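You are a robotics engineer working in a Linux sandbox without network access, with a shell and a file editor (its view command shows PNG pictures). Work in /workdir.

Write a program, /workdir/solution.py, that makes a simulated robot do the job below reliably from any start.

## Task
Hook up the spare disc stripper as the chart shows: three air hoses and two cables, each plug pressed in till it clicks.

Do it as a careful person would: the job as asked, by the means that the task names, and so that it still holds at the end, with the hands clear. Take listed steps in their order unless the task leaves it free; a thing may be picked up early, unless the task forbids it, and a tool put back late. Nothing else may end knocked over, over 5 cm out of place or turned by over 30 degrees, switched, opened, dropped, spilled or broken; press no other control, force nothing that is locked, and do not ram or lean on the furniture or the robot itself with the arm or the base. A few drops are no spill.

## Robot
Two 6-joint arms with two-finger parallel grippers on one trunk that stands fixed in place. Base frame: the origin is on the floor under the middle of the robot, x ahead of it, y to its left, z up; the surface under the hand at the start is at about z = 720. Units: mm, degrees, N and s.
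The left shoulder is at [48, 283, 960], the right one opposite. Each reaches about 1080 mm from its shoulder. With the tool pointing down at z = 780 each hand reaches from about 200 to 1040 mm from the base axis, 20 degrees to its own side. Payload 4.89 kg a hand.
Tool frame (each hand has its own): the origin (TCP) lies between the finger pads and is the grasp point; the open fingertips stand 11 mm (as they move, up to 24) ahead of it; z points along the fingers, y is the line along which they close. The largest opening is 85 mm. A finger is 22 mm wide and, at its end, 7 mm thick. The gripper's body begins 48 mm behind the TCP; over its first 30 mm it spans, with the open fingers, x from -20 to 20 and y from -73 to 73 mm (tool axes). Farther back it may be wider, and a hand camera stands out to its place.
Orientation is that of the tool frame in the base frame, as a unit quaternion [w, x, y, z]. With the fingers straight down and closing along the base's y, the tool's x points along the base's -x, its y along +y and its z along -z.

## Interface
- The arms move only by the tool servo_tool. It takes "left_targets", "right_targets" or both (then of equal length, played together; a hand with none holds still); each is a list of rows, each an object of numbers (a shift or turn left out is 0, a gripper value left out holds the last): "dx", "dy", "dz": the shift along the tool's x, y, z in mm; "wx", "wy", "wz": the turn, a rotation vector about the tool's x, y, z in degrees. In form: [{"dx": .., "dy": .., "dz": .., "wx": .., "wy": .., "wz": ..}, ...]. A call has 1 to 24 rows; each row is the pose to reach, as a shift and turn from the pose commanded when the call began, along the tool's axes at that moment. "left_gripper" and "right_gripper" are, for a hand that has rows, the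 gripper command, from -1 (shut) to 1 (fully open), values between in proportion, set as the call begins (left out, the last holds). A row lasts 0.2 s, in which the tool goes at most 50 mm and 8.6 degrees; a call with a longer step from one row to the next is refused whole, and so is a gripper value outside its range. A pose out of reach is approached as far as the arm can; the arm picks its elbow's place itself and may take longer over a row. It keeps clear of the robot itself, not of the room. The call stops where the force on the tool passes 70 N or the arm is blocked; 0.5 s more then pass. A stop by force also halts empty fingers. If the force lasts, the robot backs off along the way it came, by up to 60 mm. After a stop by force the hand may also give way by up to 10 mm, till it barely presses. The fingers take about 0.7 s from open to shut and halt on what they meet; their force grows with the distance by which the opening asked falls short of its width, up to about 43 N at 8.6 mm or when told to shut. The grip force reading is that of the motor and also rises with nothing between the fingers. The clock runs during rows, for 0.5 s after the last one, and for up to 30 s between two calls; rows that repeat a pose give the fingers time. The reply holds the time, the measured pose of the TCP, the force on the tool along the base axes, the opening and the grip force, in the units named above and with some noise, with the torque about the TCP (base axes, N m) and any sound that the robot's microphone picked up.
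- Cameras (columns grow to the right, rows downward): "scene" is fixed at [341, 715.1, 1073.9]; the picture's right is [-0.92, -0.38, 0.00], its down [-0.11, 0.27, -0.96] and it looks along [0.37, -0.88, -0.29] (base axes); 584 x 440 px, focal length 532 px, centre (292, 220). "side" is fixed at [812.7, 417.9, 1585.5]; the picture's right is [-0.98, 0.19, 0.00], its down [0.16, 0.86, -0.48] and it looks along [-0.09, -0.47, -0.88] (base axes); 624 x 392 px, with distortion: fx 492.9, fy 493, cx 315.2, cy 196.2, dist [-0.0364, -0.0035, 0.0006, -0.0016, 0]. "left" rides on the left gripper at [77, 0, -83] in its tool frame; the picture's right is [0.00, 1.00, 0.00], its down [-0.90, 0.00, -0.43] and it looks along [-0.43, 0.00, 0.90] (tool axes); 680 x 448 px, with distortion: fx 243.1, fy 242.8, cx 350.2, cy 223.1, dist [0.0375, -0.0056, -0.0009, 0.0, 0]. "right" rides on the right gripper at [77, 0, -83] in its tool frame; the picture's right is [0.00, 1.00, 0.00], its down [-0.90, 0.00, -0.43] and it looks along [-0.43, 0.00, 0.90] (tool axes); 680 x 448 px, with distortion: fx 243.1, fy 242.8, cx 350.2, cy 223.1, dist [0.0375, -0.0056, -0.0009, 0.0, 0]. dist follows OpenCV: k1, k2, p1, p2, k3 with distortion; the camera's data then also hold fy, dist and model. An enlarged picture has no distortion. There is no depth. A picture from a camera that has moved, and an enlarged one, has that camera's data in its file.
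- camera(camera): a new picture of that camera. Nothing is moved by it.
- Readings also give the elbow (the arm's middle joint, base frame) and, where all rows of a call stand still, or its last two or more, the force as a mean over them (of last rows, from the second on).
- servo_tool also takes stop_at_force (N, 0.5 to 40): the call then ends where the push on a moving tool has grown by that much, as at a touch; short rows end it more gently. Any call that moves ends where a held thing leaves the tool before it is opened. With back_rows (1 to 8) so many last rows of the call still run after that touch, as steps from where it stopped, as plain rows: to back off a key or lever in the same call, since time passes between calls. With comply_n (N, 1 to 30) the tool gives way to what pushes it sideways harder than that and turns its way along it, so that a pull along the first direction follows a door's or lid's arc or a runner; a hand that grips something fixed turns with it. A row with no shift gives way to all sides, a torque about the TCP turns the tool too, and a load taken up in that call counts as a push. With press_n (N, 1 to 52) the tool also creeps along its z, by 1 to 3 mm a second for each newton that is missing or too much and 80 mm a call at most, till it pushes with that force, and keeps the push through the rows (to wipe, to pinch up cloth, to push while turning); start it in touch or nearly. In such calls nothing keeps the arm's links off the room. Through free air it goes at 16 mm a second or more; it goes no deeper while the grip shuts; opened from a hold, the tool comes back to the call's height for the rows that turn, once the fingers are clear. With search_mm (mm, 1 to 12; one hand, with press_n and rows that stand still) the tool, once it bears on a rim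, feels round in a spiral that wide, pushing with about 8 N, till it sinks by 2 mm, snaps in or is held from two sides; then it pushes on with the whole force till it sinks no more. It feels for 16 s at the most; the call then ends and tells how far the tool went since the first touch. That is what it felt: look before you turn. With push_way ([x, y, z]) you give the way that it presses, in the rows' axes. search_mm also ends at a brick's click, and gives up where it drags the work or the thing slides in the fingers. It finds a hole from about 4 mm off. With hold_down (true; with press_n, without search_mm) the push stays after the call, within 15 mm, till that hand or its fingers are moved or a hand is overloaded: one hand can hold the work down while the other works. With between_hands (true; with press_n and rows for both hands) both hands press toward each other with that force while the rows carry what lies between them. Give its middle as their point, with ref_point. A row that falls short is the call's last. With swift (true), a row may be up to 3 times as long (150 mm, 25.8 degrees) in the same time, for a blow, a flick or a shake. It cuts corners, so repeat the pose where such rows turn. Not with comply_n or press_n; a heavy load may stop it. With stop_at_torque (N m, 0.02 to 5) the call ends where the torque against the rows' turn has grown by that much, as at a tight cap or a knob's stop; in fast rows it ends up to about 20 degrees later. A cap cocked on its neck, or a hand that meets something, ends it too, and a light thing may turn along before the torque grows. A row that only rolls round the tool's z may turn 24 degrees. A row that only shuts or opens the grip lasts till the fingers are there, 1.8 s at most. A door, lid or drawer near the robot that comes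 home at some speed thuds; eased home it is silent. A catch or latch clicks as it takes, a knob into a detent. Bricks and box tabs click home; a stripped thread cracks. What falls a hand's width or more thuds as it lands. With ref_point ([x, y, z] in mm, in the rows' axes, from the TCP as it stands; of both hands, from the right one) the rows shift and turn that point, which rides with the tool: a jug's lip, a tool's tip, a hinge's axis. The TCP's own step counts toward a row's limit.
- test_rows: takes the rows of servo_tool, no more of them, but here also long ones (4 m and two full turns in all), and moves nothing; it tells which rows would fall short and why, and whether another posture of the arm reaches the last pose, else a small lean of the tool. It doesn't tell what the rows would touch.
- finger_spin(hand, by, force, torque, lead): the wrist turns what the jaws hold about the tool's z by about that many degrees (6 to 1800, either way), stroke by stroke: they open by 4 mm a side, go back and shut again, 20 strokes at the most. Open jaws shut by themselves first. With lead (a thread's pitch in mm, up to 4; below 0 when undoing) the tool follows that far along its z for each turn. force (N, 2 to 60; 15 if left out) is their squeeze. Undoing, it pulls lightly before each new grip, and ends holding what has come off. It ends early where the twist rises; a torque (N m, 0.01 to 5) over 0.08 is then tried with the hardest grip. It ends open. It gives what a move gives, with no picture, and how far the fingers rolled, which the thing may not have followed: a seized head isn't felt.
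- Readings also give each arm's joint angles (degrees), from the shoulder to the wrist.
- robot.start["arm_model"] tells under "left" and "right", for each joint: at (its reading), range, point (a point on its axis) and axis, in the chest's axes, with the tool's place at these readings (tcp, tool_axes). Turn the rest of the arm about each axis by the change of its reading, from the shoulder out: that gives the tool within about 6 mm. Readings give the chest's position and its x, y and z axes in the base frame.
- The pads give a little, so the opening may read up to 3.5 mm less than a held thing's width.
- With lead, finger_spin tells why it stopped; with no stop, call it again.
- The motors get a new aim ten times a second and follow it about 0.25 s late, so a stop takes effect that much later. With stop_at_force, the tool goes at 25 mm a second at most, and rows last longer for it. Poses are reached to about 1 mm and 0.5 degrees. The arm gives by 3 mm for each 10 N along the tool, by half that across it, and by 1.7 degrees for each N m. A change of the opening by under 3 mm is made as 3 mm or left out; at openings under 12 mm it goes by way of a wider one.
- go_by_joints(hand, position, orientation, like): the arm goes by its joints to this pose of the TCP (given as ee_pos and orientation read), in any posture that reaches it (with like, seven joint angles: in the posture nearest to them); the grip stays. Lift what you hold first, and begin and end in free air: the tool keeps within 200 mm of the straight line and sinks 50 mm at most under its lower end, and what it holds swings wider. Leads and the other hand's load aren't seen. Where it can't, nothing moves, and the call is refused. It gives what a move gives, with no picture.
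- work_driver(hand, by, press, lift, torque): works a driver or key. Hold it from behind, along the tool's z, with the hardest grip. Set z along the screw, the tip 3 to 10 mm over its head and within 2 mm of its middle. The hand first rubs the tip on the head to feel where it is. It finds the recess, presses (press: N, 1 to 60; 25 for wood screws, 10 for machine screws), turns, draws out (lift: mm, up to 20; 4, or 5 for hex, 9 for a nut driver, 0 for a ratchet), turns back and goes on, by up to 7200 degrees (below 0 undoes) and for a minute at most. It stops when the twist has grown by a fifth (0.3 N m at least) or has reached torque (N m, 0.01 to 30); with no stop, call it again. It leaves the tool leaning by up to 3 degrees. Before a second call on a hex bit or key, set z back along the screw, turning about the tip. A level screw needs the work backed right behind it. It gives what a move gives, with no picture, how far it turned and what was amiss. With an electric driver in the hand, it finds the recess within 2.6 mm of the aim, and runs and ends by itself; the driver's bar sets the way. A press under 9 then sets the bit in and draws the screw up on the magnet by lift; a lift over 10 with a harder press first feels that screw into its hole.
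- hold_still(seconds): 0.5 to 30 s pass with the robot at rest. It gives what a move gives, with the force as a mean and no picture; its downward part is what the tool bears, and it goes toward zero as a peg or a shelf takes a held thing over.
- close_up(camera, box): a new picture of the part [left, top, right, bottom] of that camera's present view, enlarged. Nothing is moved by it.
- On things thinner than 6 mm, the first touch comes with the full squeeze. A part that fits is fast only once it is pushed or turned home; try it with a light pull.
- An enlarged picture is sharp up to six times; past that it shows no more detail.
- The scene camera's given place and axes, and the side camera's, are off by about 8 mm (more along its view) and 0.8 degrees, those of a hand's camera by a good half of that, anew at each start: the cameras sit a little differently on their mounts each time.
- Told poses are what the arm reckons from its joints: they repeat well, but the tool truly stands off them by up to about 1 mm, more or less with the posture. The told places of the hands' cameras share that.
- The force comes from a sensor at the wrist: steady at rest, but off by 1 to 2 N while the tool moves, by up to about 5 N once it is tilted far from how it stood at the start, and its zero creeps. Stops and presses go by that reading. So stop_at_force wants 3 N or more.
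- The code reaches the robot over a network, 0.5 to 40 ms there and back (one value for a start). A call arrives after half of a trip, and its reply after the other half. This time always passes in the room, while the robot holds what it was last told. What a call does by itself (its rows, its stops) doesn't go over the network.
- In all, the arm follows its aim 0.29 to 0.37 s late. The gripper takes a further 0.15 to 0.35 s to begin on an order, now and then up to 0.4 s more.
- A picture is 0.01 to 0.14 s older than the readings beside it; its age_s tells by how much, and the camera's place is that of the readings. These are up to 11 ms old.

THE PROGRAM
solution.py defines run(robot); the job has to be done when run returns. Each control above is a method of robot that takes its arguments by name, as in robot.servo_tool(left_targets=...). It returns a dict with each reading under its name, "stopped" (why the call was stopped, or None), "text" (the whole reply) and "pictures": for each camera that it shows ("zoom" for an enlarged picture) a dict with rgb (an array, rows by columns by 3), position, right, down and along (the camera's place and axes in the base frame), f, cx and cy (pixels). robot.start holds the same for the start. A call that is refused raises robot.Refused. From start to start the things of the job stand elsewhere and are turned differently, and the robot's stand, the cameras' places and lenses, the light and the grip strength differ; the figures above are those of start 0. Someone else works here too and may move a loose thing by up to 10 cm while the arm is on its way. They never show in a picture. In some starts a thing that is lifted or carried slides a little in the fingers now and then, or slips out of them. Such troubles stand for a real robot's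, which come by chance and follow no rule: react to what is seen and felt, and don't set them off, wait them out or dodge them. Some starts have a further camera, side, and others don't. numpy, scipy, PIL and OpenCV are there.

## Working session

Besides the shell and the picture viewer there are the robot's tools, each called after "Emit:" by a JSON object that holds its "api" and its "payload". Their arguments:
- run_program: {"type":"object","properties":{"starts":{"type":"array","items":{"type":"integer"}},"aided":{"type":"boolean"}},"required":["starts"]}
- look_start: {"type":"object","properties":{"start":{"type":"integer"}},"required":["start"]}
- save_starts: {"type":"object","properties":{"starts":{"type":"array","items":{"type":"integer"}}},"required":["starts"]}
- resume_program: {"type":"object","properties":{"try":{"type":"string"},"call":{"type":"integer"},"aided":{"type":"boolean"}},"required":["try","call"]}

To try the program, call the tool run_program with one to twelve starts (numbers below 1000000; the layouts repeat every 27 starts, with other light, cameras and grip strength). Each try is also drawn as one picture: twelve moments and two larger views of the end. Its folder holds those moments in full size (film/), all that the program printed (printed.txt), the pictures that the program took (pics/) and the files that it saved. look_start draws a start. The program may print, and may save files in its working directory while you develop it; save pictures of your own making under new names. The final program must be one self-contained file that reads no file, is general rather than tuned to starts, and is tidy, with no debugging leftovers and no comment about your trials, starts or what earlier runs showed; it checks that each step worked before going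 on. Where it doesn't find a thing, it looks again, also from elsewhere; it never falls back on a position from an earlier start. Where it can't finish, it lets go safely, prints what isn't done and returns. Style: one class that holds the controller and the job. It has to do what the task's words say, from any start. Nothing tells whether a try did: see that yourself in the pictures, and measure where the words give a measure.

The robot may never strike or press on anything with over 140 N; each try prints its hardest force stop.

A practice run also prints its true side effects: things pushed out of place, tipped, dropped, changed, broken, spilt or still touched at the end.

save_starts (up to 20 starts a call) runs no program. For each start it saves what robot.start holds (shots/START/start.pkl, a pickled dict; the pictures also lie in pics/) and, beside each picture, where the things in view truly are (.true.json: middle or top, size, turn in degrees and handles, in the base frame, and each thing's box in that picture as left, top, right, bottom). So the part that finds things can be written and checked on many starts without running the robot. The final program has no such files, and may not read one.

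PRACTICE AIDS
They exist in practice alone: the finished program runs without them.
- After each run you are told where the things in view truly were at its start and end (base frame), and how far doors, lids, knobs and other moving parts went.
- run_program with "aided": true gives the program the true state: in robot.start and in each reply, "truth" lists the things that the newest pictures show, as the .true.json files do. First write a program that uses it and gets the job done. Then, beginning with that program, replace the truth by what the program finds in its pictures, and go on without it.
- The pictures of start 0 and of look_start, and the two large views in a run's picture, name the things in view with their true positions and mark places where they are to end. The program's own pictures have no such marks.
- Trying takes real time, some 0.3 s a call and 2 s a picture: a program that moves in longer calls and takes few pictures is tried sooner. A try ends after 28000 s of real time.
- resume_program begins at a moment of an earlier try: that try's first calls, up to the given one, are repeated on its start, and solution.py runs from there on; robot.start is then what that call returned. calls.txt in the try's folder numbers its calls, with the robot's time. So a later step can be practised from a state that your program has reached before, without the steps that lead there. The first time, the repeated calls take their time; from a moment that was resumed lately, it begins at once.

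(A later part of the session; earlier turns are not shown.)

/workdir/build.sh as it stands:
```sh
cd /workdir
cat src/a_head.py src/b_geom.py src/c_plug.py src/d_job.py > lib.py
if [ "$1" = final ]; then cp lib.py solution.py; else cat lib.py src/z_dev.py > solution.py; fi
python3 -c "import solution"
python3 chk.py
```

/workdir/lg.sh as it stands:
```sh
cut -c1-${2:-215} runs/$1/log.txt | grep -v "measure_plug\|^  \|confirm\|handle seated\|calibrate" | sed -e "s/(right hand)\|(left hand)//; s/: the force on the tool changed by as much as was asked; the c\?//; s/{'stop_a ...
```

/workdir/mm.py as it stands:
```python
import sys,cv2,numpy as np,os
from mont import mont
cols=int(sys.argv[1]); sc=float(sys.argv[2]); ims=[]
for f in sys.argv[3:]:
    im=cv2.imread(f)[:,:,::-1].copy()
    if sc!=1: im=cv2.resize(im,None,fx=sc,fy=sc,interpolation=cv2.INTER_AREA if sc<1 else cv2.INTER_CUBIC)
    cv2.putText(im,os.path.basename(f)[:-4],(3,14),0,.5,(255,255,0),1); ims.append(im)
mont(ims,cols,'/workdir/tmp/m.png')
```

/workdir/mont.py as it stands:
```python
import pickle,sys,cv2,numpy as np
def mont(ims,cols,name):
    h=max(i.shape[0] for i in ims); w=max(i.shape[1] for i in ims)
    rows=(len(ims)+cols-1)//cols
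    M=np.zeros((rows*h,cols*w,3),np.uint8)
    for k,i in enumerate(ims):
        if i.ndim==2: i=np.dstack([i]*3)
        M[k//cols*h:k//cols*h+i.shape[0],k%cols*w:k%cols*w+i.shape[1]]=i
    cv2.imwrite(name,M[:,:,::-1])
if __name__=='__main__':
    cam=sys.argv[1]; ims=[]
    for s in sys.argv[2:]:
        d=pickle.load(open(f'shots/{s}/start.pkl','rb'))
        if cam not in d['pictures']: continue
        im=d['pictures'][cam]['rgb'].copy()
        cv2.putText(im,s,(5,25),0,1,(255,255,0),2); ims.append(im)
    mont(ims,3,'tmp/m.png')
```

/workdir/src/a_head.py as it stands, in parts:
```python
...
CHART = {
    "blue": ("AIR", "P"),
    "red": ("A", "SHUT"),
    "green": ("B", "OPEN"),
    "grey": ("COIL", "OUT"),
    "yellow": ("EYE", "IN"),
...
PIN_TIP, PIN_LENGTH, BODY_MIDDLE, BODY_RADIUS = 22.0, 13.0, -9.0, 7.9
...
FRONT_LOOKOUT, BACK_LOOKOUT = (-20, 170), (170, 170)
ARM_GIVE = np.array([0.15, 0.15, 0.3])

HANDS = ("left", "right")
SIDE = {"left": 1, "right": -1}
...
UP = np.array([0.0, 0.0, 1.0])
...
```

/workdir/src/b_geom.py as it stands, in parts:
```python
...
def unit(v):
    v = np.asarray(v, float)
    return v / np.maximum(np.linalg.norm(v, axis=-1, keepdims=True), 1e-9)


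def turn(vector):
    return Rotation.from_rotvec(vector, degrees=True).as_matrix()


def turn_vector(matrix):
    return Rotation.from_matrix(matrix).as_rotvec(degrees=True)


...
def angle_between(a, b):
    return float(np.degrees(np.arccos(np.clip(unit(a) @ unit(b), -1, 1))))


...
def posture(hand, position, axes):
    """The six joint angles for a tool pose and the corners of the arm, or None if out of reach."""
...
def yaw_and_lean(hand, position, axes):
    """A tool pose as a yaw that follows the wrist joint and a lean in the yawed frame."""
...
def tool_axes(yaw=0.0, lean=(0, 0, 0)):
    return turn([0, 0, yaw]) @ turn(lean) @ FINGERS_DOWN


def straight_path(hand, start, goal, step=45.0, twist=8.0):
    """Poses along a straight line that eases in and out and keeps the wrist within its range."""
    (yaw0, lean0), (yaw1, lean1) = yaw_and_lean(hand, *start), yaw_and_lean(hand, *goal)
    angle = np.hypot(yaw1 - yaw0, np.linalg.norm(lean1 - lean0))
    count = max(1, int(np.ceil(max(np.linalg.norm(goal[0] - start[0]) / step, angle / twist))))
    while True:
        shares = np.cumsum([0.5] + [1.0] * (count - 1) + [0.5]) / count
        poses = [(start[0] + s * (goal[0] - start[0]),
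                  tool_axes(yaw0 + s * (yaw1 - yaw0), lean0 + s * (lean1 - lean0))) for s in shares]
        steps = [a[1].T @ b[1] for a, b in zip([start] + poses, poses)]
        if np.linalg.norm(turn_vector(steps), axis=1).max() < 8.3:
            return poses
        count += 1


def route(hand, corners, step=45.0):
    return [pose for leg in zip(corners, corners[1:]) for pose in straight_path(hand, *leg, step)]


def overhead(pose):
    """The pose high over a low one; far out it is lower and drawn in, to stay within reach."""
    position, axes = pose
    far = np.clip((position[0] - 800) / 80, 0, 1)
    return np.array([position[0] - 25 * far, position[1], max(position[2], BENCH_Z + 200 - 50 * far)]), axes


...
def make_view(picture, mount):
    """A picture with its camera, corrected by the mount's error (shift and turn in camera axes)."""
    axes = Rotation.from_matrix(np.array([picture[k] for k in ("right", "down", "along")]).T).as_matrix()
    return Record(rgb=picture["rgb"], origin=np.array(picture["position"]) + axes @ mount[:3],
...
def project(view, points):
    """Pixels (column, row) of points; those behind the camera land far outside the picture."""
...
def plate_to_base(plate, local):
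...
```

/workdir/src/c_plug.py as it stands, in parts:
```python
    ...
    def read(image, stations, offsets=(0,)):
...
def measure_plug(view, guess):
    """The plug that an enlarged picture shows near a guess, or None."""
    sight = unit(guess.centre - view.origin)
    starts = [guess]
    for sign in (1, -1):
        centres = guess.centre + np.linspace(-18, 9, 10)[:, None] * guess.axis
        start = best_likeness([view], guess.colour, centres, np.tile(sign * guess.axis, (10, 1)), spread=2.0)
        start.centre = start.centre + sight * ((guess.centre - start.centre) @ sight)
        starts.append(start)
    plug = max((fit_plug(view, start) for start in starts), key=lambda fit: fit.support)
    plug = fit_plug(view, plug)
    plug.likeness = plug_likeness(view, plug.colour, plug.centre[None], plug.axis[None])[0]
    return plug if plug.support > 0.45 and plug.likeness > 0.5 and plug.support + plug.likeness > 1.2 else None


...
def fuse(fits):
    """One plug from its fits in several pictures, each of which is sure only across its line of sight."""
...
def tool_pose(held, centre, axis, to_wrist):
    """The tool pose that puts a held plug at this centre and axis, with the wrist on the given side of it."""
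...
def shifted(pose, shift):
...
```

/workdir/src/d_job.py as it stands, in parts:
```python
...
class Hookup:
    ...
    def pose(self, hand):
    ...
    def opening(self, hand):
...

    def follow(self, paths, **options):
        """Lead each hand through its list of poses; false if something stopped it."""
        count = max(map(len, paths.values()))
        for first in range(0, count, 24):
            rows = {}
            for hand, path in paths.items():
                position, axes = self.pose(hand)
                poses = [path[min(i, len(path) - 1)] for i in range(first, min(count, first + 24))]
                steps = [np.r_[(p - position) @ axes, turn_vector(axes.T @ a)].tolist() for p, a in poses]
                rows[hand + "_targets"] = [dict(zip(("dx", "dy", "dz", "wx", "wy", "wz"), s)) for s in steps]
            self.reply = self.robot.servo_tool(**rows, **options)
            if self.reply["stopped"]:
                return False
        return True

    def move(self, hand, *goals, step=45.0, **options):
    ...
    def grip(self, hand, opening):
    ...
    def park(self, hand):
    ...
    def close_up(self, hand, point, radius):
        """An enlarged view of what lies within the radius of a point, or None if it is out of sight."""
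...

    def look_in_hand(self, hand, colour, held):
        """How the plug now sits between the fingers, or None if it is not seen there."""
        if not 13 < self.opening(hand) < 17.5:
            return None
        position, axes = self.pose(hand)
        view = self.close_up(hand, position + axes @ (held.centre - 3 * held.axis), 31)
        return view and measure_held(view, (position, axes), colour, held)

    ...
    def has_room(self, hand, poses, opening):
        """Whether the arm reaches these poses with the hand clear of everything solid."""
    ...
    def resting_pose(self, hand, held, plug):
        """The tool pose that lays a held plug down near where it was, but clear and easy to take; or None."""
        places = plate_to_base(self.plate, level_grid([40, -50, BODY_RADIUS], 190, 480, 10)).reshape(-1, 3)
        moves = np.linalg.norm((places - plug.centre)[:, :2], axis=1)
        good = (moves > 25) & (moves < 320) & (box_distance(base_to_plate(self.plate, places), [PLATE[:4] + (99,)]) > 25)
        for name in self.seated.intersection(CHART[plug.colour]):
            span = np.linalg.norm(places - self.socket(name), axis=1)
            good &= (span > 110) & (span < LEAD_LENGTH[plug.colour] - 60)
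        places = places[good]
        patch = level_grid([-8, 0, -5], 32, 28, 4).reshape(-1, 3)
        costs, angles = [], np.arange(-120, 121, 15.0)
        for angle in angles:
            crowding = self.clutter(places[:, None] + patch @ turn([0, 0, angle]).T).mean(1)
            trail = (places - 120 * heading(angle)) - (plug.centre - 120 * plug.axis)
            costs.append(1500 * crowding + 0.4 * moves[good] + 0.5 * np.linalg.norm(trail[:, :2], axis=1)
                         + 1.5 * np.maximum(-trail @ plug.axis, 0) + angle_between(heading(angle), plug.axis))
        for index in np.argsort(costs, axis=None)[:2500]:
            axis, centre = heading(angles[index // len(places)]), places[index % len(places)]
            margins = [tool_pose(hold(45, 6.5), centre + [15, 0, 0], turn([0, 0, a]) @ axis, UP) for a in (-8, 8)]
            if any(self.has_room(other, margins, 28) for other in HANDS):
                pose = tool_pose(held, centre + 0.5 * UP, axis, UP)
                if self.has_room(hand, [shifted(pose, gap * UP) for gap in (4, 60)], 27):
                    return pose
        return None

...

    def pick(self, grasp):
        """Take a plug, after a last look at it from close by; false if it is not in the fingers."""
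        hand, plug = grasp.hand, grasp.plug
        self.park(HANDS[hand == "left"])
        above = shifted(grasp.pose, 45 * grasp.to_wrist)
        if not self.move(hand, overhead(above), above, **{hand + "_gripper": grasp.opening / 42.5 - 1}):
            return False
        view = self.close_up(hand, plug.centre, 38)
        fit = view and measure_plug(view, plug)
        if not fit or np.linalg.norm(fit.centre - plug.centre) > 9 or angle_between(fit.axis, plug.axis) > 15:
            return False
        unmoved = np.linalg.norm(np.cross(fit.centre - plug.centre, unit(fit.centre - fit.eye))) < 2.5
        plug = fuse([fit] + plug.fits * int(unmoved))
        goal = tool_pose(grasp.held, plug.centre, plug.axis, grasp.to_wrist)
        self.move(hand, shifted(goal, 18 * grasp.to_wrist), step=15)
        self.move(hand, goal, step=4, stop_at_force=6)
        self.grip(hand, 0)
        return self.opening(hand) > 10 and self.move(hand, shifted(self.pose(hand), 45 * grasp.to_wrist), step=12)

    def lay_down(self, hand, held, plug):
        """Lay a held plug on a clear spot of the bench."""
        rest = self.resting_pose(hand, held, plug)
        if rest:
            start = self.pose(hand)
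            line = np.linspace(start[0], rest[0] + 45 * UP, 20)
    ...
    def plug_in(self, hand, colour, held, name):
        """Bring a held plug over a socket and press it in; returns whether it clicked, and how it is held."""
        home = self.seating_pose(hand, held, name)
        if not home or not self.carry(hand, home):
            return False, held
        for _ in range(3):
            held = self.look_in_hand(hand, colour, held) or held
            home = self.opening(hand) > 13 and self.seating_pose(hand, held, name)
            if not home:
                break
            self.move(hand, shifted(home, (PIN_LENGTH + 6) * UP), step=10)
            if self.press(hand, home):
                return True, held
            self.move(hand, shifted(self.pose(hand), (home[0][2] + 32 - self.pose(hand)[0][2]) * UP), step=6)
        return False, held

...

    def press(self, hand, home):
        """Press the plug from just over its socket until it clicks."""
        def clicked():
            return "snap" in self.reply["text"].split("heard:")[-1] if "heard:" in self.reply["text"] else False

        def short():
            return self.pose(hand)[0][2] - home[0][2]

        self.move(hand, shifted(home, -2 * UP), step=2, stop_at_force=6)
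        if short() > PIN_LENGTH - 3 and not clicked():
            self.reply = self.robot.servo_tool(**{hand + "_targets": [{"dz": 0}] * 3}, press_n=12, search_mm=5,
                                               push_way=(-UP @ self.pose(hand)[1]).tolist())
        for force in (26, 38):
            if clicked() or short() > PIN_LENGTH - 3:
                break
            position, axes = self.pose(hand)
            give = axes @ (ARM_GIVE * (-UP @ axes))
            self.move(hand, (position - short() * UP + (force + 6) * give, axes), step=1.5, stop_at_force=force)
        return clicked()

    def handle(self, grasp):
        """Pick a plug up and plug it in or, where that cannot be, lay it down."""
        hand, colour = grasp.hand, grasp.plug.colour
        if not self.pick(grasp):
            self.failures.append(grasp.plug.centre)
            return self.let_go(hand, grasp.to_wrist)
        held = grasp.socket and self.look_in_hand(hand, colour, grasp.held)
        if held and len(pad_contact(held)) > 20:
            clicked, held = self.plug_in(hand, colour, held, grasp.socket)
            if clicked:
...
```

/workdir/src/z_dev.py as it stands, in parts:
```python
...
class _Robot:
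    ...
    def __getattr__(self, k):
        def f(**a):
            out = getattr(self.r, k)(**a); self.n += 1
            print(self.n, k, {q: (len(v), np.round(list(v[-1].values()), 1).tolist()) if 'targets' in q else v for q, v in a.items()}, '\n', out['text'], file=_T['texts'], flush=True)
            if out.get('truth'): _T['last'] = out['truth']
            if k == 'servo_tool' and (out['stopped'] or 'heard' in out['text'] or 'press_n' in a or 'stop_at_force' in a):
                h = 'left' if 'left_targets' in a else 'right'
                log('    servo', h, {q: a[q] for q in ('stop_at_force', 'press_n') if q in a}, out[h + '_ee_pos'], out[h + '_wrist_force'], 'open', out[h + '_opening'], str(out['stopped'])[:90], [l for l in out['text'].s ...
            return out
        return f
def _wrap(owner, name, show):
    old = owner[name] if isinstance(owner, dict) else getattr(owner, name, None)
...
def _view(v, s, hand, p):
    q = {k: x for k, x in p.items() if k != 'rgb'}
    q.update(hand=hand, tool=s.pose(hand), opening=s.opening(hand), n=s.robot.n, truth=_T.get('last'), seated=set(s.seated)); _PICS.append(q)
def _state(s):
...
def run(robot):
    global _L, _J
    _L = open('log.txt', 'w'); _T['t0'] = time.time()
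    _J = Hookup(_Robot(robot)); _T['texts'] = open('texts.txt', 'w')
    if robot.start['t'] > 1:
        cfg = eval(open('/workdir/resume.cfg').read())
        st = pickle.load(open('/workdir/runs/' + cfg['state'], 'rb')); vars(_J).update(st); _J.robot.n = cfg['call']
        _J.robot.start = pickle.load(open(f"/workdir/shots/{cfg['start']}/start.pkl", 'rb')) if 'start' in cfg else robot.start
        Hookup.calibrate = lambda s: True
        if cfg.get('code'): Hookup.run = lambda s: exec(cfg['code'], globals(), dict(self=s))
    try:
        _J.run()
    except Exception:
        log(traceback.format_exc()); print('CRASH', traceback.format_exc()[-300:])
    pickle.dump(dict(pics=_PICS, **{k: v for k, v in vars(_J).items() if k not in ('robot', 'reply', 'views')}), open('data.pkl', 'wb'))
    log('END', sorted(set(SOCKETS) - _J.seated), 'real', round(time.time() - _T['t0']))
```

```bash
cd /workdir && cat > ed.py <<'E'
import re
def rep(f,a,b):
    s=open('/workdir/src/'+f).read(); assert s.count(a)==1,(s.count(a),a); open('/workdir/src/'+f,'w').write(s.replace(a,b))
def setdef(f,name,new):
    """Replace a function or method by new text."""
    s=open('/workdir/src/'+f).read()
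    m=re.search(r'^( *)def %s\('%name,s,re.M); ind=m.group(1)
    e=re.compile(r'\n\n+(?=%s\S)'%(' {0,%d}'%len(ind))+r'|\Z').search(s,m.end())
    open('/workdir/src/'+f,'w').write(s[:m.start()]+new.strip('\n')+s[e.start():] if new else s[:m.start()]+s[e.end():])
E
python3 - <<'E'
from ed import *
setdef('b_geom.py','straight_path','''
def smooth_path(hand, start, goal, step):
    """Poses along a line that eases in and out, keeps the wrist in range and bows inward to stay within reach."""
    (yaw0, lean0), (yaw1, lean1) = yaw_and_lean(hand, *start), yaw_and_lean(hand, *goal)
    inward = unit(([60, SIDE[hand] * 420, 0] - (start[0] + goal[0]) / 2) * [1, 1, 0])
    count = int(max(1, np.linalg.norm(goal[0] - start[0]) / step, abs(yaw1 - yaw0) / 12))
    for bow in range(0, 200, 20):
        while True:
            poses = [(start[0] + s * (goal[0] - start[0]) + bow * np.sin(np.pi * s) * inward,
                      tool_axes(yaw0 + s * (yaw1 - yaw0), lean0 + s * (lean1 - lean0)))
                     for s in np.cumsum([0.5] + [1.0] * (count - 1) + [0.5]) / count]
            if all(np.linalg.norm(b[0] - a[0]) <= step and np.linalg.norm(turn_vector(a[1].T @ b[1])) < 8
                   for a, b in zip([start] + poses, poses)):
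                break
            count += 1
        if all(posture(hand, *pose) for pose in poses) or not (posture(hand, *start) and posture(hand, *goal)):
            break
    return poses
''')
rep('b_geom.py','straight_path(hand, *leg, step)','smooth_path(hand, *leg, step)')
rep('d_job.py','''            if self.reply["stopped"]:''','''            if self.reply["stopped"] or "out of reach" in self.reply["text"]:''')
setdef('d_job.py','pick','''
    def pick(self, grasp):
        """Take a plug, following it by eye until the fingers stand round it; false if it is not in them."""
        hand, plug = grasp.hand, grasp.plug
        self.park(HANDS[hand == "left"])
        above = shifted(grasp.pose, 45 * grasp.to_wrist)
        if not self.move(hand, overhead(above), above, **{hand + "_gripper": grasp.opening / 42.5 - 1}):
            return False
        plug = self.look_again(hand, plug)
        if not plug or np.linalg.norm(plug.centre - grasp.plug.centre) > 25:
            return False
        for _ in range(3):
            goal = tool_pose(grasp.held, plug.centre, plug.axis, grasp.to_wrist)
            if not self.has_room(hand, [shifted(goal, gap * grasp.to_wrist) for gap in (2.5, 18)], grasp.opening):
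                return False
            if (self.pose(hand)[0] - goal[0]) @ grasp.to_wrist > 25:
                self.move(hand, shifted(goal, 18 * grasp.to_wrist), step=15)
            self.move(hand, goal, step=4, stop_at_force=6)
            aim, plug = plug, self.look_again(hand, plug)
            if not plug or abs((plug.centre - aim.centre) @ aim.axis) < 2.5:
                break
        self.grip(hand, 0)
        return self.opening(hand) > 10 and self.move(hand, shifted(self.pose(hand), 45 * grasp.to_wrist), step=12)
''')
rep('d_job.py','''    def look_in_hand(''','''    def look_again(self, hand, plug):
        """A plug as the nearby hand now sees it, or None."""
        view = self.close_up(hand, plug.centre, 42)
        fit = view and measure_plug(view, plug)
        if not fit or angle_between(fit.axis, plug.axis) > 40:
            return None
        unmoved = np.linalg.norm(np.cross(fit.centre - plug.centre, unit(fit.centre - fit.eye))) < 2
        return fuse([fit] + plug.fits if unmoved else [fit])

    def look_in_hand(''')
setdef('d_job.py','press','''
    def press(self, hand, home):
        """Set the pin into its socket and press straight down, giving way sideways, until it clicks."""
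        def short():
            return self.pose(hand)[0][2] - home[0][2]

        def push(depth):
            sideways = np.clip(SIDEWAYS_GIVE * (self.force(hand) - unloaded), -1.5, 1.5) * [1, 1, 0]
            goal = shifted(self.pose(hand), sideways - depth * UP)
            self.move(hand, goal, goal, step=2.5)

        over = shifted(home, (PIN_LENGTH + 4) * UP)
        self.move(hand, over, over, step=8)
        unloaded = self.force(hand)
        push(9)
        if short() > PIN_LENGTH - 2.5:
            push(1)
        if short() > PIN_LENGTH - 3:
            self.reply = self.robot.servo_tool(**{hand + "_targets": [{"dz": 0}] * 3}, press_n=10, search_mm=5,
                                               push_way=(-UP @ self.pose(hand)[1]).tolist())
        for force in (8, 17, 23, 29, 35):
            if self.clicked() or not -2 < short() < PIN_LENGTH - 2.5:
                break
            missing = force - (self.force(hand) - unloaded)[2]
            push(max(short() - 3, 0) * (force < 10) + max(UPWARD_GIVE * missing, 1))
        clicked = self.clicked()
        push(-UPWARD_GIVE * (self.force(hand) - unloaded)[2])
        return clicked or self.clicked()
''')
rep('d_job.py','''            self.move(hand, shifted(home, (PIN_LENGTH + 6) * UP), step=10)
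''','')
rep('d_job.py','''    def follow(''','''    def force(self, hand):
        return np.array(self.reply.get(hand + "_mean force") or self.reply[hand + "_wrist_force"], float)

    def clicked(self):
        return "snap" in self.reply["text"].partition("heard:")[2]

    def follow(''')
rep('a_head.py','ARM_GIVE = np.array([0.15, 0.15, 0.3])','UPWARD_GIVE, SIDEWAYS_GIVE = 0.48, 0.3  # mm for each N on the leaning hand')
rep('c_plug.py','np.linspace(-18, 9, 10)','np.linspace(-20, 20, 10)')
rep('d_job.py','centre + [15, 0, 0], turn([0, 0, a]) @ axis, UP) for a in (-8, 8)]','centre + [20, 0, 0], turn([0, 0, a]) @ axis, UP) for a in (-18, 18)]')
rep('z_dev.py','''            return out
        return f
def _wrap''','''            if k == 'servo_tool' and _FILM and max(np.linalg.norm(list(v[-1].values())) for q, v in a.items() if 'targets' in q) > 25 and _J.chart is not None:
                _snap()
            return out
        return f
_FILM = False
def _snap():
    S = _J.robot.start['pictures']; cam = 'side' if 'side' in S else 'scene'
    px = project(make_view(S[cam], np.zeros(6)), plate_to_base(_J.plate, [[x, y, z] for x in (-170, 230) for y in (-380, 330) for z in (0, 130)]))
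    h, w = S[cam]['rgb'].shape[:2]; box = np.r_[np.maximum(px.min(0), 0), np.minimum(px.max(0), [w, h])].astype(int).tolist()
    n = _J.robot.n; im = _J.robot.close_up(camera=cam, box=box)['pictures']['zoom']['rgb']; cv2.imwrite(f'f{n:03d}.png', im[..., ::-1])
def _wrap''')
rep('z_dev.py',"""    q.update(hand=hand""","""    cv2.imwrite(f'v{s.robot.n:03d}.png', p['rgb'][..., ::-1])
    q.update(hand=hand""")
rep('z_dev.py',"""    if robot.start['t'] > 1:""","""    exec(open('/workdir/dev.cfg').read(), globals())
    if robot.start['t'] > 1:""")
E
cat > dev.cfg <<'E'
_FILM=True
for c in ('red','green'): del CHART[c]
E
sh build.sh; ls shots/*/pics/000_side.png | cut -d/ -f2 | sort -n | tr '\n' ' '
```

```text
LONG 59 LONG 707 LONG 932 1102 lines
0 1 2 3 4 5 6 7 8 9 10 11 12 13 14 15 16 17 18 19 20 21 22 23 24 25 26 27 28 54 
```

Emit:
{"api": "run_program", "payload": {"starts": [0,2], "aided": true}}

```text
start 0: the program ran to its end; ended at 372 s after 300 calls; force stops 0; side effects: none; picture: runs/013_start0/film.png
truly, at the start (base frame, mm): blue hose middle [590.0, 83.0, 723.0]; blue hose plug middle [598.0, 253.0, 728.0], turned -3.0 degrees; blue hose plug middle [580.0, -87.0, 728.0], turned 177.0 degrees; red hose middle [821.0, -77.0, 723.0]; red hose plug middle [800.0, 107.0, 728.0], turned 5.0 degrees; red hose plug middle [839.0, -260.0, 728.0], turned -175.0 degrees; green hose middle [881.0, 7.0, 727.0]; green hose plug middle [896.0, 172.0, 728.0], turned 164.0 degrees; green hose plug middle [968.0, -23.0, 728.0], turned 137.0 degrees; grey cable middle [827.0, -146.0, 728.0]; grey cable plug middle [880.0, 42.0, 728.0], turned 163.0 degrees; grey cable plug middle [800.0, -339.0, 728.0], turned -6.0 degrees; yellow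 cable middle [927.0, -6.0, 723.0]; yellow cable plug middle [944.0, 148.0, 728.0], turned 176.0 degrees; yellow cable plug middle [909.0, -160.0, 728.0], turned -166.0 degrees
truly, at the end (base frame, mm): blue hose middle [727.0, 155.0, 780.0]; blue hose plug middle [676.0, 200.0, 757.0], turned -29.0 degrees; blue hose plug middle [698.0, 124.0, 763.0], turned 175.0 degrees; red hose middle [821.0, -77.0, 723.0]; red hose plug middle [800.0, 107.0, 728.0], turned 7.0 degrees; red hose plug middle [839.0, -260.0, 728.0], turned -175.0 degrees; green hose middle [717.0, -186.0, 766.0]; green hose plug middle [772.0, -31.0, 732.0], turned -167.0 degrees; green hose plug middle [727.0, -246.0, 756.0], turned -113.0 degrees; grey cable middle [689.0, -119.0, 852.0]; grey cable plug middle [698.0, -4.0, 763.0], turned -31.0 degrees; grey cable plug middle [698.0, -203.0, 761.0], turned -105.0 degrees; yellow cable middle [712.0, -285.0, 861.0]; yellow cable plug middle [698.0, -248.0, 761.0], turned -14.0 degrees; yellow cable plug middle [698.0, -315.0, 790.0], turned -164.0 degrees
Not done: no plug is home in A, B, SHUT, OPEN

start 2: the program ran to its end; ended at 368 s after 329 calls; force stops 0; side effects: none; picture: runs/013_start2/film.png
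truly, at the start (base frame, mm): blue hose middle [583.0, 13.0, 723.0]; blue hose plug middle [584.0, 183.0, 728.0], turned -1.0 degrees; blue hose plug middle [582.0, -157.0, 728.0], turned 180.0 degrees; red hose middle [790.0, -70.0, 723.0]; red hose plug middle [773.0, 113.0, 728.0], turned 1.0 degrees; red hose plug middle [806.0, -252.0, 728.0], turned -179.0 degrees; green hose middle [818.0, 74.0, 723.0]; green hose plug middle [821.0, 246.0, 728.0], turned 159.0 degrees; green hose plug middle [851.0, -103.0, 728.0], turned 3.0 degrees; grey cable middle [798.0, 71.0, 728.0]; grey cable plug middle [874.0, 249.0, 728.0], turned 150.0 degrees; grey cable plug middle [773.0, -121.0, 728.0], turned -2.0 degrees; yellow cable middle [959.0, 84.0, 723.0]; yellow cable plug middle [957.0, 239.0, 728.0], turned -177.0 degrees; yellow cable plug middle [961.0, -71.0, 728.0], turned -8.0 degrees
truly, at the end (base frame, mm): blue hose middle [653.0, 218.0, 760.0]; blue hose plug middle [510.0, 277.0, 728.0], turned -108.0 degrees; blue hose plug middle [698.0, 174.0, 763.0], turned 175.0 degrees; red hose middle [790.0, -70.0, 723.0]; red hose plug middle [773.0, 113.0, 728.0], turned 2.0 degrees; red hose plug middle [806.0, -252.0, 728.0], turned -179.0 degrees; green hose middle [822.0, 72.0, 723.0]; green hose plug middle [793.0, 255.0, 728.0], turned 1.0 degrees; green hose plug middle [850.0, -112.0, 728.0], turned 0.0 degrees; grey cable middle [728.0, -79.0, 805.0]; grey cable plug middle [698.0, -152.0, 761.0], turned 16.0 degrees; grey cable plug middle [698.0, 46.0, 763.0], turned -171.0 degrees; yellow cable middle [777.0, -175.0, 829.0]; yellow cable plug middle [698.0, -198.0, 761.0], turned -4.0 degrees; yellow cable plug middle [853.0, -148.0,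 742.0], turned 22.0 degrees
Not done: no plug is home in AIR, A, B, SHUT, OPEN, EYE
```

```bash
cd /workdir; sh lg.sh 013_start0 | cut -c1-170; sh lg.sh 013_start2 | cut -c1-170
```

```text
[20 c18] find_chart [983.8 -42.7 720.6 1.5] 
[26 c25] find_plugs blue 2 ['[580.1 -86.7 727.9] h-93 e0' '[597.8 253. 727.9] h87 e0'] TRUE [([598 253 728] -3 90) ([580 -87 728] 177 90)] 
[26 c25] plan_plugging right [580.1 -86.7 727.9] h-93 e0 -> P held [ 1.7 0. 27.5] lean 45 s0.00 wrist [0 0 1] open 28 cost 4 
[36 c33] servo right F6 [581.9 -65.4 746.3] [0.8 -1 -0.7] open 28.1
[41 c37] pick True open 15.6 
[41 c38] look_in_hand [ 0.9 -0.7 28.1] lean 45.6 s0.90 open 15.6 base [580.9 -86.1 772.3] tilt 90.9 TRUE [([605 249 728] -2 90) ([581 -87 773] 175 90)] 
[48 c43] look_in_hand [ 1.6 -0.3 28.2] lean 46.1 s0.89 open 15.6 base [697.5 123.7 795. ] tilt 0.8 TRUE [([598 285 728] -152 90) ([698 124 795] 176 0)] 
[56 c48] servo right {} [677.7 123.8 783.4] [-0.6 -1.3 11.5] open 15.6 None ['heard: snap']
[59 c49] press True off [-0.6 -0. -0.8] 
[69 c59] find_plugs blue 1 ['[659.2 383. 727.9] h112 e0'] TRUE [([660 383 728] -157 90) ([698 124 763] 175 1)] 
[69 c59] plan_plugging left [659.2 383. 727.9] h112 e0 -> AIR held [ 1.7 0. 27.5] lean 45 s0.00 wrist [0 0 1] open 28 cost -0 
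[77 c64] pick False open 28.1 
[86 c74] find_plugs blue 1 ['[690.5 389.5 727.9] h107 e0'] TRUE [([691 389 728] -163 90) ([698 124 763] 175 1)] 
[86 c74] plan_plugging left [690.5 389.5 727.9] h107 e0 -> AIR held [ 1.7 0. 27.5] lean 45 s0.00 wrist [0 0 1] open 28 cost 5 
[95 c82] servo left F6 [697.7 369.6 746.9] [-0.7 0.4 0.1] open 28.1
[100 c86] pick True open 15.6 
[100 c87] look_in_hand [ 2.2 0.4 26.8] lean 45 s0.88 open 15.6 base [691.7 389.5 773.5] tilt 90 TRUE [([692 389 773] -164 90) ([698 124 763] 175 1)] 
[107 c92] look_in_hand [ 1.2 0.9 26.4] lean 46.3 s0.87 open 15.6 base [676.8 199.6 790.7] tilt 1 TRUE [([677 200 790] -29 1) ([698 124 763] 175 1)] 
[115 c97] servo left {} [657.3 198.8 776.3] [2.6 -2.6 10.7] open 15.6 None ['heard: snap']
[118 c98] press True off [ 0.1 0.2 -0.3] 
[127 c110] find_plugs grey 2 ['[ 799.6 -338.4 727.9] h-96 e0' '[879.8 41. 727.9] h73 e0'] TRUE [([880 42 728] 163 90) ([800 -339 728] -6 89)] 
[127 c110] plan_plugging right [ 799.6 -338.4 727.9] h-96 e0 -> OUT held [ 1.7 0. 27.5] lean 45 s0.00 wrist [0 0 1] open 28 cost 3 
[138 c118] servo right F6 [801.7 -317.2 746.8] [0.3 -1 -1] open 27.6
[144 c122] pick True open 15.2 
[144 c123] look_in_hand [ 0.8 -0.6 28.5] lean 45.3 s0.94 open 15.2 base [ 799.9 -337.9 771.2] tilt 90 TRUE [([878 39 728] 168 90) ([799 -339 772] -6 90)] 
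[151 c128] look_in_hand [ 1.9 -0.6 28.6] lean 46.8 s0.94 open 15.2 base [ 696.5 -202.9 793.4] tilt 1.2 TRUE [([868 52 730] 174 75) ([697 -203 794] -105 0)] 
[158 c133] servo right {} [677.7 -202.4 781.5] [-0.1 -0.2 12.1] open 15.2 None ['heard: snap']
[161 c134] press True off [-0.1 -0.5 -0.9] 
[171 c145] find_plugs grey 1 ['[879.8 72.5 727.9] h57 e0'] TRUE [([880 73 728] 148 90) ([698 -202 761] -105 0)] 
[171 c145] plan_plugging left [879.8 72.5 727.9] h57 e0 -> COIL held [ 1.7 0. 27.5] lean 45 s0.00 wrist [0 0 1] open 28 cost 3 
[182 c153] servo left F6 [868.3 54.7 746.1] [0.7 -1.1 -0.5] open 28.8
[188 c157] pick True open 15.6 
[188 c158] look_in_hand [ 3.1 -0.3 27.7] lean 45.3 s0.95 open 15.6 base [880.5 73.5 773.4] tilt 90.1 TRUE [([881 74 772] 147 90) ([698 -202 761] -105 0)] 
[196 c163] look_in_hand [ 2.3 0.7 27.3] lean 45.4 s0.92 open 15.6 base [697.4 -5. 796.9] tilt 0.2 TRUE [([698 -4 796] -31 1) ([698 -202 761] -105 0)] 
[203 c168] servo left {} [679.9 -5.3 784] [0.6 -0.4 12.2] open 15.6 None ['heard: snap']
[206 c169] press True off [ 0.1 0.1 -0.2] 
[217 c182] find_plugs yellow 2 ['[ 908.5 -159.6 727.9] h-97 e0' '[944.1 147.8 727.9] h83 e0'] TRUE [([944 148 728] 176 90) ([909 -160 728] -166 90)] 
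[217 c182] plan_plugging None 
[217 c182] plan_shifting right [ 908.5 -159.6 727.9] h-97 e0 -> None held [11.6 0. 17.5] lean 90 s0.00 wrist [0 0 1] open 28 cost 5 
[230 c190] servo right F6 [909.9 -147.7 745.4] [0.1 0.2 -1] open 28.3
[236 c194] pick True open 15.6 
[239 c197] servo right F5 [882.4 -200.9 746.8] [0.5 -0.4 -0.9] open 15.6
[241 c197] lay_down [ 882.4 -200.9 746.8] 
[252 c210] find_plugs yellow 2 ['[921.9 94. 727.9] h80 e0' '[ 881.7 -213.6 727.9] h-92 e0'] TRUE [([922 95 728] -77 90) ([882 -213 728] -49 90)] 
[252 c210] plan_plugging right [921.9 94. 727.9] h80 e0 -> IN held [ 1.7 0. 27.5] lean 45 s0.00 wrist [0 0 1] open 28 cost 16 
[264 c218] servo right F6 [919.9 78.4 745.8] [0.4 0.5 0.2] open 28.3
[269 c222] pick True open 15.2 
[269 c223] look_in_hand [ 1.9 -1. 28.8] lean 47.9 s0.95 open 15.2 base [921.8 99.6 771.3] tilt 92.7 TRUE [([923 99 772] 168 91) ([884 -203 728] -7 90)] 
[277 c228] look_in_hand [ 3. -0.3 28. ] lean 51.3 s0.96 open 15.2 base [ 696.8 -248.1 792.5] tilt 3.4 TRUE [([697 -248 793] -15 3) ([874 -292 736] 18 54)] 
[284 c233] servo right {} [677.2 -248.3 780.2] [-1.3 -1.3 12.2] open 15.2 None ['heard: snap']
[287 c234] press True off [-0.1 -0.2 -1.1] 
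[297 c245] find_plugs yellow 1 ['[ 920.7 -310.6 730.8] h-29 e-17'] TRUE [([698 -248 761] -14 0) ([921 -311 730] 30 73)] 
[297 c245] plan_plugging right [ 920.7 -310.6 730.8] h-29 e-17 -> EYE held [ 1.7 0. 27.5] lean 45 s0.00 wrist [0.26 -0.14 0.96] open 28 cost 1 
[309 c253] servo right F6 [908.7 -303.5 752.8] [-0.7 -1.2 -1.8] open 28.3
[313 c256] servo right {} [920.1 -309.4 796.1] [-0.8 -1 -2.2] open 0 stopped in row 5 : the held thing left the tool; the commanded pose is now the []
[314 c257] pick False open 0 
[327 c268] find_plugs yellow 1 ['[ 926.7 -309.4 730.4] h-17 e-15'] TRUE [([698 -248 761] -14 0) ([927 -310 730] 5 75)] 
[327 c268] plan_plugging right [ 926.7 -309.4 730.4] h-17 e-15 -> EYE held [ 1.7 0. 27.5] lean 45 s0.00 wrist [0.25 -0.08 0.97] open 28 cost 42 
[339 c276] servo right F6 [912.6 -304.6 751.4] [-0.4 -0.8 -1.2] open 28.3
[344 c280] pick True open 15.2 
[344 c281] look_in_hand [ 1.3 -0.8 27.7] lean 45.8 s0.93 open 15.2 base [ 938.2 -312.1 771.7] tilt 76.2 TRUE [([698 -248 761] -14 0) ([939 -313 773] 14 75)] 
[352 c286] look_in_hand [-7.1 0.2 38.8] lean 11.2 s0.78 open 15.2 base [ 711.3 -313.8 822. ] tilt 34.7 TRUE [([698 -248 761] -14 0) ([710 -314 823] -167 36)] 
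[360 c292] servo right {} [683.7 -316 824.9] [-0.2 0.4 13.3] open 15.2 None ['heard: snap']
[364 c293] press True off [ 0.8 -0.7 -3.4] 
[372 c300] END ['A' 'B' 'OPEN' 'SHUT'] real 534
[21 c18] find_chart [1000.4 15.4 720.4 2.9] 
[26 c25] find_plugs blue 2 ['[ 581.9 -156.7 727.9] h-90 e0' '[584. 183.2 727.9] h90 e0'] TRUE [([584 183 728] -1 90) ([582 -157 728] 180 90)] 
[26 c25] plan_plugging right [ 581.9 -156.7 727.9] h-90 e0 -> P held [ 1.7 0. 27.5] lean 45 s0.00 wrist [0 0 1] open 28 cost 12 
[37 c33] servo right F6 [581.9 -136 745.7] [0.6 3.6 0.7] open 28.1
[42 c37] pick True open 15.7 
[42 c38] look_in_hand [ 1.3 -0.2 27.3] lean 45.4 s0.94 open 15.7 base [ 582.1 -156.5 772.4] tilt 90.5 TRUE [([567 175 728] -154 90) ([582 -157 773] 178 90)] 
[50 c43] look_in_hand [ 2. -0.4 28. ] lean 46.4 s0.92 open 15.7 base [698.6 172.6 794.7] tilt 0.7 TRUE [([510 277 728] -108 90) ([698 173 795] 176 0)] 
[58 c48] servo right {} [679.1 173.7 783.6] [0.6 2.7 14.9] open 15.7 None ['heard: snap']
[62 c49] press True off [-0.3 -0.4 -0.5] 
[73 c60] find_plugs blue 1 ['[731.7 -84.2 745.4] h116 e46'] TRUE [([510 277 728] -108 90) ([698 174 763] 175 1)] 
[73 c60] plan_plugging None 
[73 c60] plan_shifting None 
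[82 c83] find_plugs grey 2 ['[ 773.4 -120.2 727.9] h-92 e-0'] TRUE [([874 249 728] 150 90) ([773 -121 728] -2 88)] 
[82 c83] plan_plugging None 
[82 c83] plan_shifting right [ 773.4 -120.2 727.9] h-92 e-0 -> None held [11.6 0. 21.5] lean 90 s0.00 wrist [0.1 -0 0.99] open 28 cost 34 
[97 c91] servo right F6 [776.2 -107.9 749.3] [0.9 -0.5 0.5] open 27.5
[103 c95] pick True open 15.1 
[109 c98] servo right F5 [855.6 -149.2 750.6] [0.1 0.2 0.8] open 15.1
[111 c98] lay_down [ 855.6 -149.2 750.6] 
[123 c111] find_plugs grey 2 ['[ 854.3 -163.1 727.9] h-79 e0' '[820.6 219.6 750.5] h88 e-18'] TRUE [([822 225 728] -178 90) ([854 -163 728] 11 90)] 
[123 c111] plan_plugging right [ 854.3 -163.1 727.9] h-79 e0 -> COIL held [ 1.7 0. 27.5] lean 45 s0.00 wrist [0 0 1] open 28 cost 4 
[136 c119] servo right F6 [850.2 -142.5 745.6] [0.4 3.2 0.3] open 27.5
[142 c123] pick True open 15.7 
[142 c124] look_in_hand [ 1.8 -0.8 27.6] lean 45.7 s0.95 open 15.7 base [ 854.3 -163. 772.6] tilt 90.7 TRUE [([818 220 728] -170 90) ([854 -164 773] 15 90)] 
[150 c129] look_in_hand [ 3. -0.8 27.9] lean 46.6 s0.90 open 15.7 base [698.2 45.7 795.2] tilt 0.5 TRUE [([848 296 730] -70 76) ([698 46 795] -171 1)] 
[158 c134] servo right {} [679.6 46 783.7] [0.8 3.1 14.8] open 15.1 None ['heard: snap']
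[161 c135] press True off [-0.3 -0.5 -0.8] 
[178 c158] find_plugs grey 1 ['[855.6 309.7 727.9] h69 e0'] TRUE [([855 310 728] -29 88) ([698 46 763] -171 1)] 
[178 c158] plan_plugging left [855.6 309.7 727.9] h69 e0 -> OUT held [ 1.7 0. 27.5] lean 45 s0.00 wrist [0 0 1] open 28 cost 7 
[190 c166] servo left F6 [848.3 291.7 746.3] [-0.3 0.7 1] open 28.1
[196 c170] pick True open 15.1 
[196 c171] look_in_hand [ 2.6 0.3 26.5] lean 44.6 s0.87 open 15.1 base [856. 310.8 773.3] tilt 89.5 TRUE [([856 310 772] -28 88) ([698 46 763] -171 1)] 
[204 c176] look_in_hand [ 1. -0.5 27.6] lean 44.3 s0.95 open 15.1 base [ 699.3 -153. 793.4] tilt 0.7 TRUE [([699 -153 793] 16 1) ([698 46 763] -171 1)] 
[212 c181] servo left {} [679.9 -152.2 781.3] [0.5 -0.2 15.2] open 15.1 None ['heard: snap']
[216 c182] press True off [ 0.7 -0.3 -0.4] 
[227 c195] find_plugs yellow 2 ['[961.3 -70.8 727.9] h-89 e0' '[957.5 239.2 727.9] h91 e0'] TRUE [([957 239 728] -177 90) ([961 -71 728] -8 90)] 
[227 c195] plan_plugging None 
[227 c195] plan_shifting left [957.5 239.2 727.9] h91 e0 -> None held [11.1 0. 17.2] lean 105 s0.00 wrist [0 0 1] open 28 cost 8 
[242 c203] servo left F6 [957.6 233.4 746.9] [-0.2 -0.5 0.3] open 28.4
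[247 c207] pick True open 15.7 
[251 c210] servo left F5 [925.6 264.4 748.2] [0.1 -0.9 0.4] open 15.7
[253 c210] lay_down [925.6 264.4 748.2] 
[265 c222] find_plugs yellow 2 ['[954.9 -38.7 727.9] h-77 e-0' '[923.4 269.4 727.9] h90 e-0'] TRUE [([923 269 728] -2 90) ([955 -39 728] -155 90)] 
[265 c222] plan_plugging left [923.4 269.4 727.9] h90 e-0 -> IN held [ 0.3 0. 28.9] lean 45 s0.00 wrist [-0.09 -0 1] open 28 cost 47 
[277 c230] servo left F6 [922.1 249.6 747.9] [0.5 1 0.8] open 28.4
[283 c234] pick True open 15.7 
[283 c235] look_in_hand [ 0.7 0.1 28. ] lean 45.9 s0.96 open 15.7 base [920.4 269.6 773.1] tilt 91 TRUE [([920 269 772] -10 90) ([956 -35 728] -165 90)] 
[291 c240] look_in_hand [-1.2 -0.2 28.5] lean 45.6 s0.96 open 15.7 base [ 699.8 -198.7 793.6] tilt 0.3 TRUE [([699 -199 793] -4 1) ([853 -148 742] 22 0)] 
[299 c245] servo left {} [677.1 -198.2 779.9] [0.3 0.3 14.6] open 15.7 None ['heard: snap']
[303 c246] press True off [ 0.7 0.1 -0.4] 
[314 c257] find_plugs yellow 1 ['[ 850.3 -147.9 758.3] h-141 e78'] TRUE [([698 -198 761] -4 1) ([853 -148 742] 22 0)] 
[314 c257] plan_plugging None 
[314 c257] plan_shifting None 
[330 c287] find_plugs blue 1 ['[697.5 174.4 780.7] h-87 e-50'] TRUE [([510 277 728] -108 90) ([698 174 763] 175 1)] 
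[330 c287] plan_plugging left [697.5 174.4 780.7] h-87 e-50 -> AIR held [ 1.7 0. 27.5] lean 45 s0.00 wrist [0.04 -0.76 0.65] open 28 cost 0 
[337 c292] pick False open 27.5 
[353 c320] find_plugs blue 1 ['[732.7 -11.3 758.5] h69 e57'] TRUE [([510 277 728] -108 90) ([698 174 763] 175 1)] 
[353 c320] plan_plugging None 
[353 c320] plan_shifting None 
[358 c325] find_plugs yellow 1 ['[ 854.1 -153.6 754.5] h-158 e90'] TRUE [([698 -198 761] -4 1) ([853 -148 742] 22 0)] 
[358 c325] plan_plugging None 
[358 c325] plan_shifting None 
[368 c329] END ['A' 'AIR' 'B' 'EYE' 'OPEN' 'SHUT'] real 537
```

```bash
cd /workdir && ls runs/013_start0/f*.png | sed 's/.*\/f//; s/.png//' | tr '\n' ' '; echo; ls runs/013_start2/f*.png | sed 's/.*\/f//; s/.png//' | tr '\n' ' '; python3 mm.py 4 0.75 runs/013_start0/f{039,041,053,088,102,124,138,173,224,238,282,297}.png; cp tmp/m.png tmp/m1.png; python3 mm.py 3 0.9 runs/013_start2/v{057,058,255,256,257}.png runs/013_start0/v243.png
```

```text
019 026 028 031 036 039 041 051 053 055 060 062 066 068 070 075 077 080 085 088 090 100 102 104 111 113 116 121 124 126 136 138 140 146 148 151 156 159 161 171 173 175 183 185 188 193 195 199 201 203 211 213 216 221 224 226 236 238 240 246 248 251 256 259 261 263 269 271 274 279 282 284 287 295 297 299 ilm 
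019 026 028 031 036 039 041 051 053 055 061 072 084 086 089 094 096 100 102 104 112 114 117 122 125 127 137 139 141 150 159 161 164 169 172 174 184 186 188 196 198 201 206 208 212 214 216 223 225 228 233 236 238 248 250 252 258 270 283 288 290 294 296 298 310 326 328 ilm 
```

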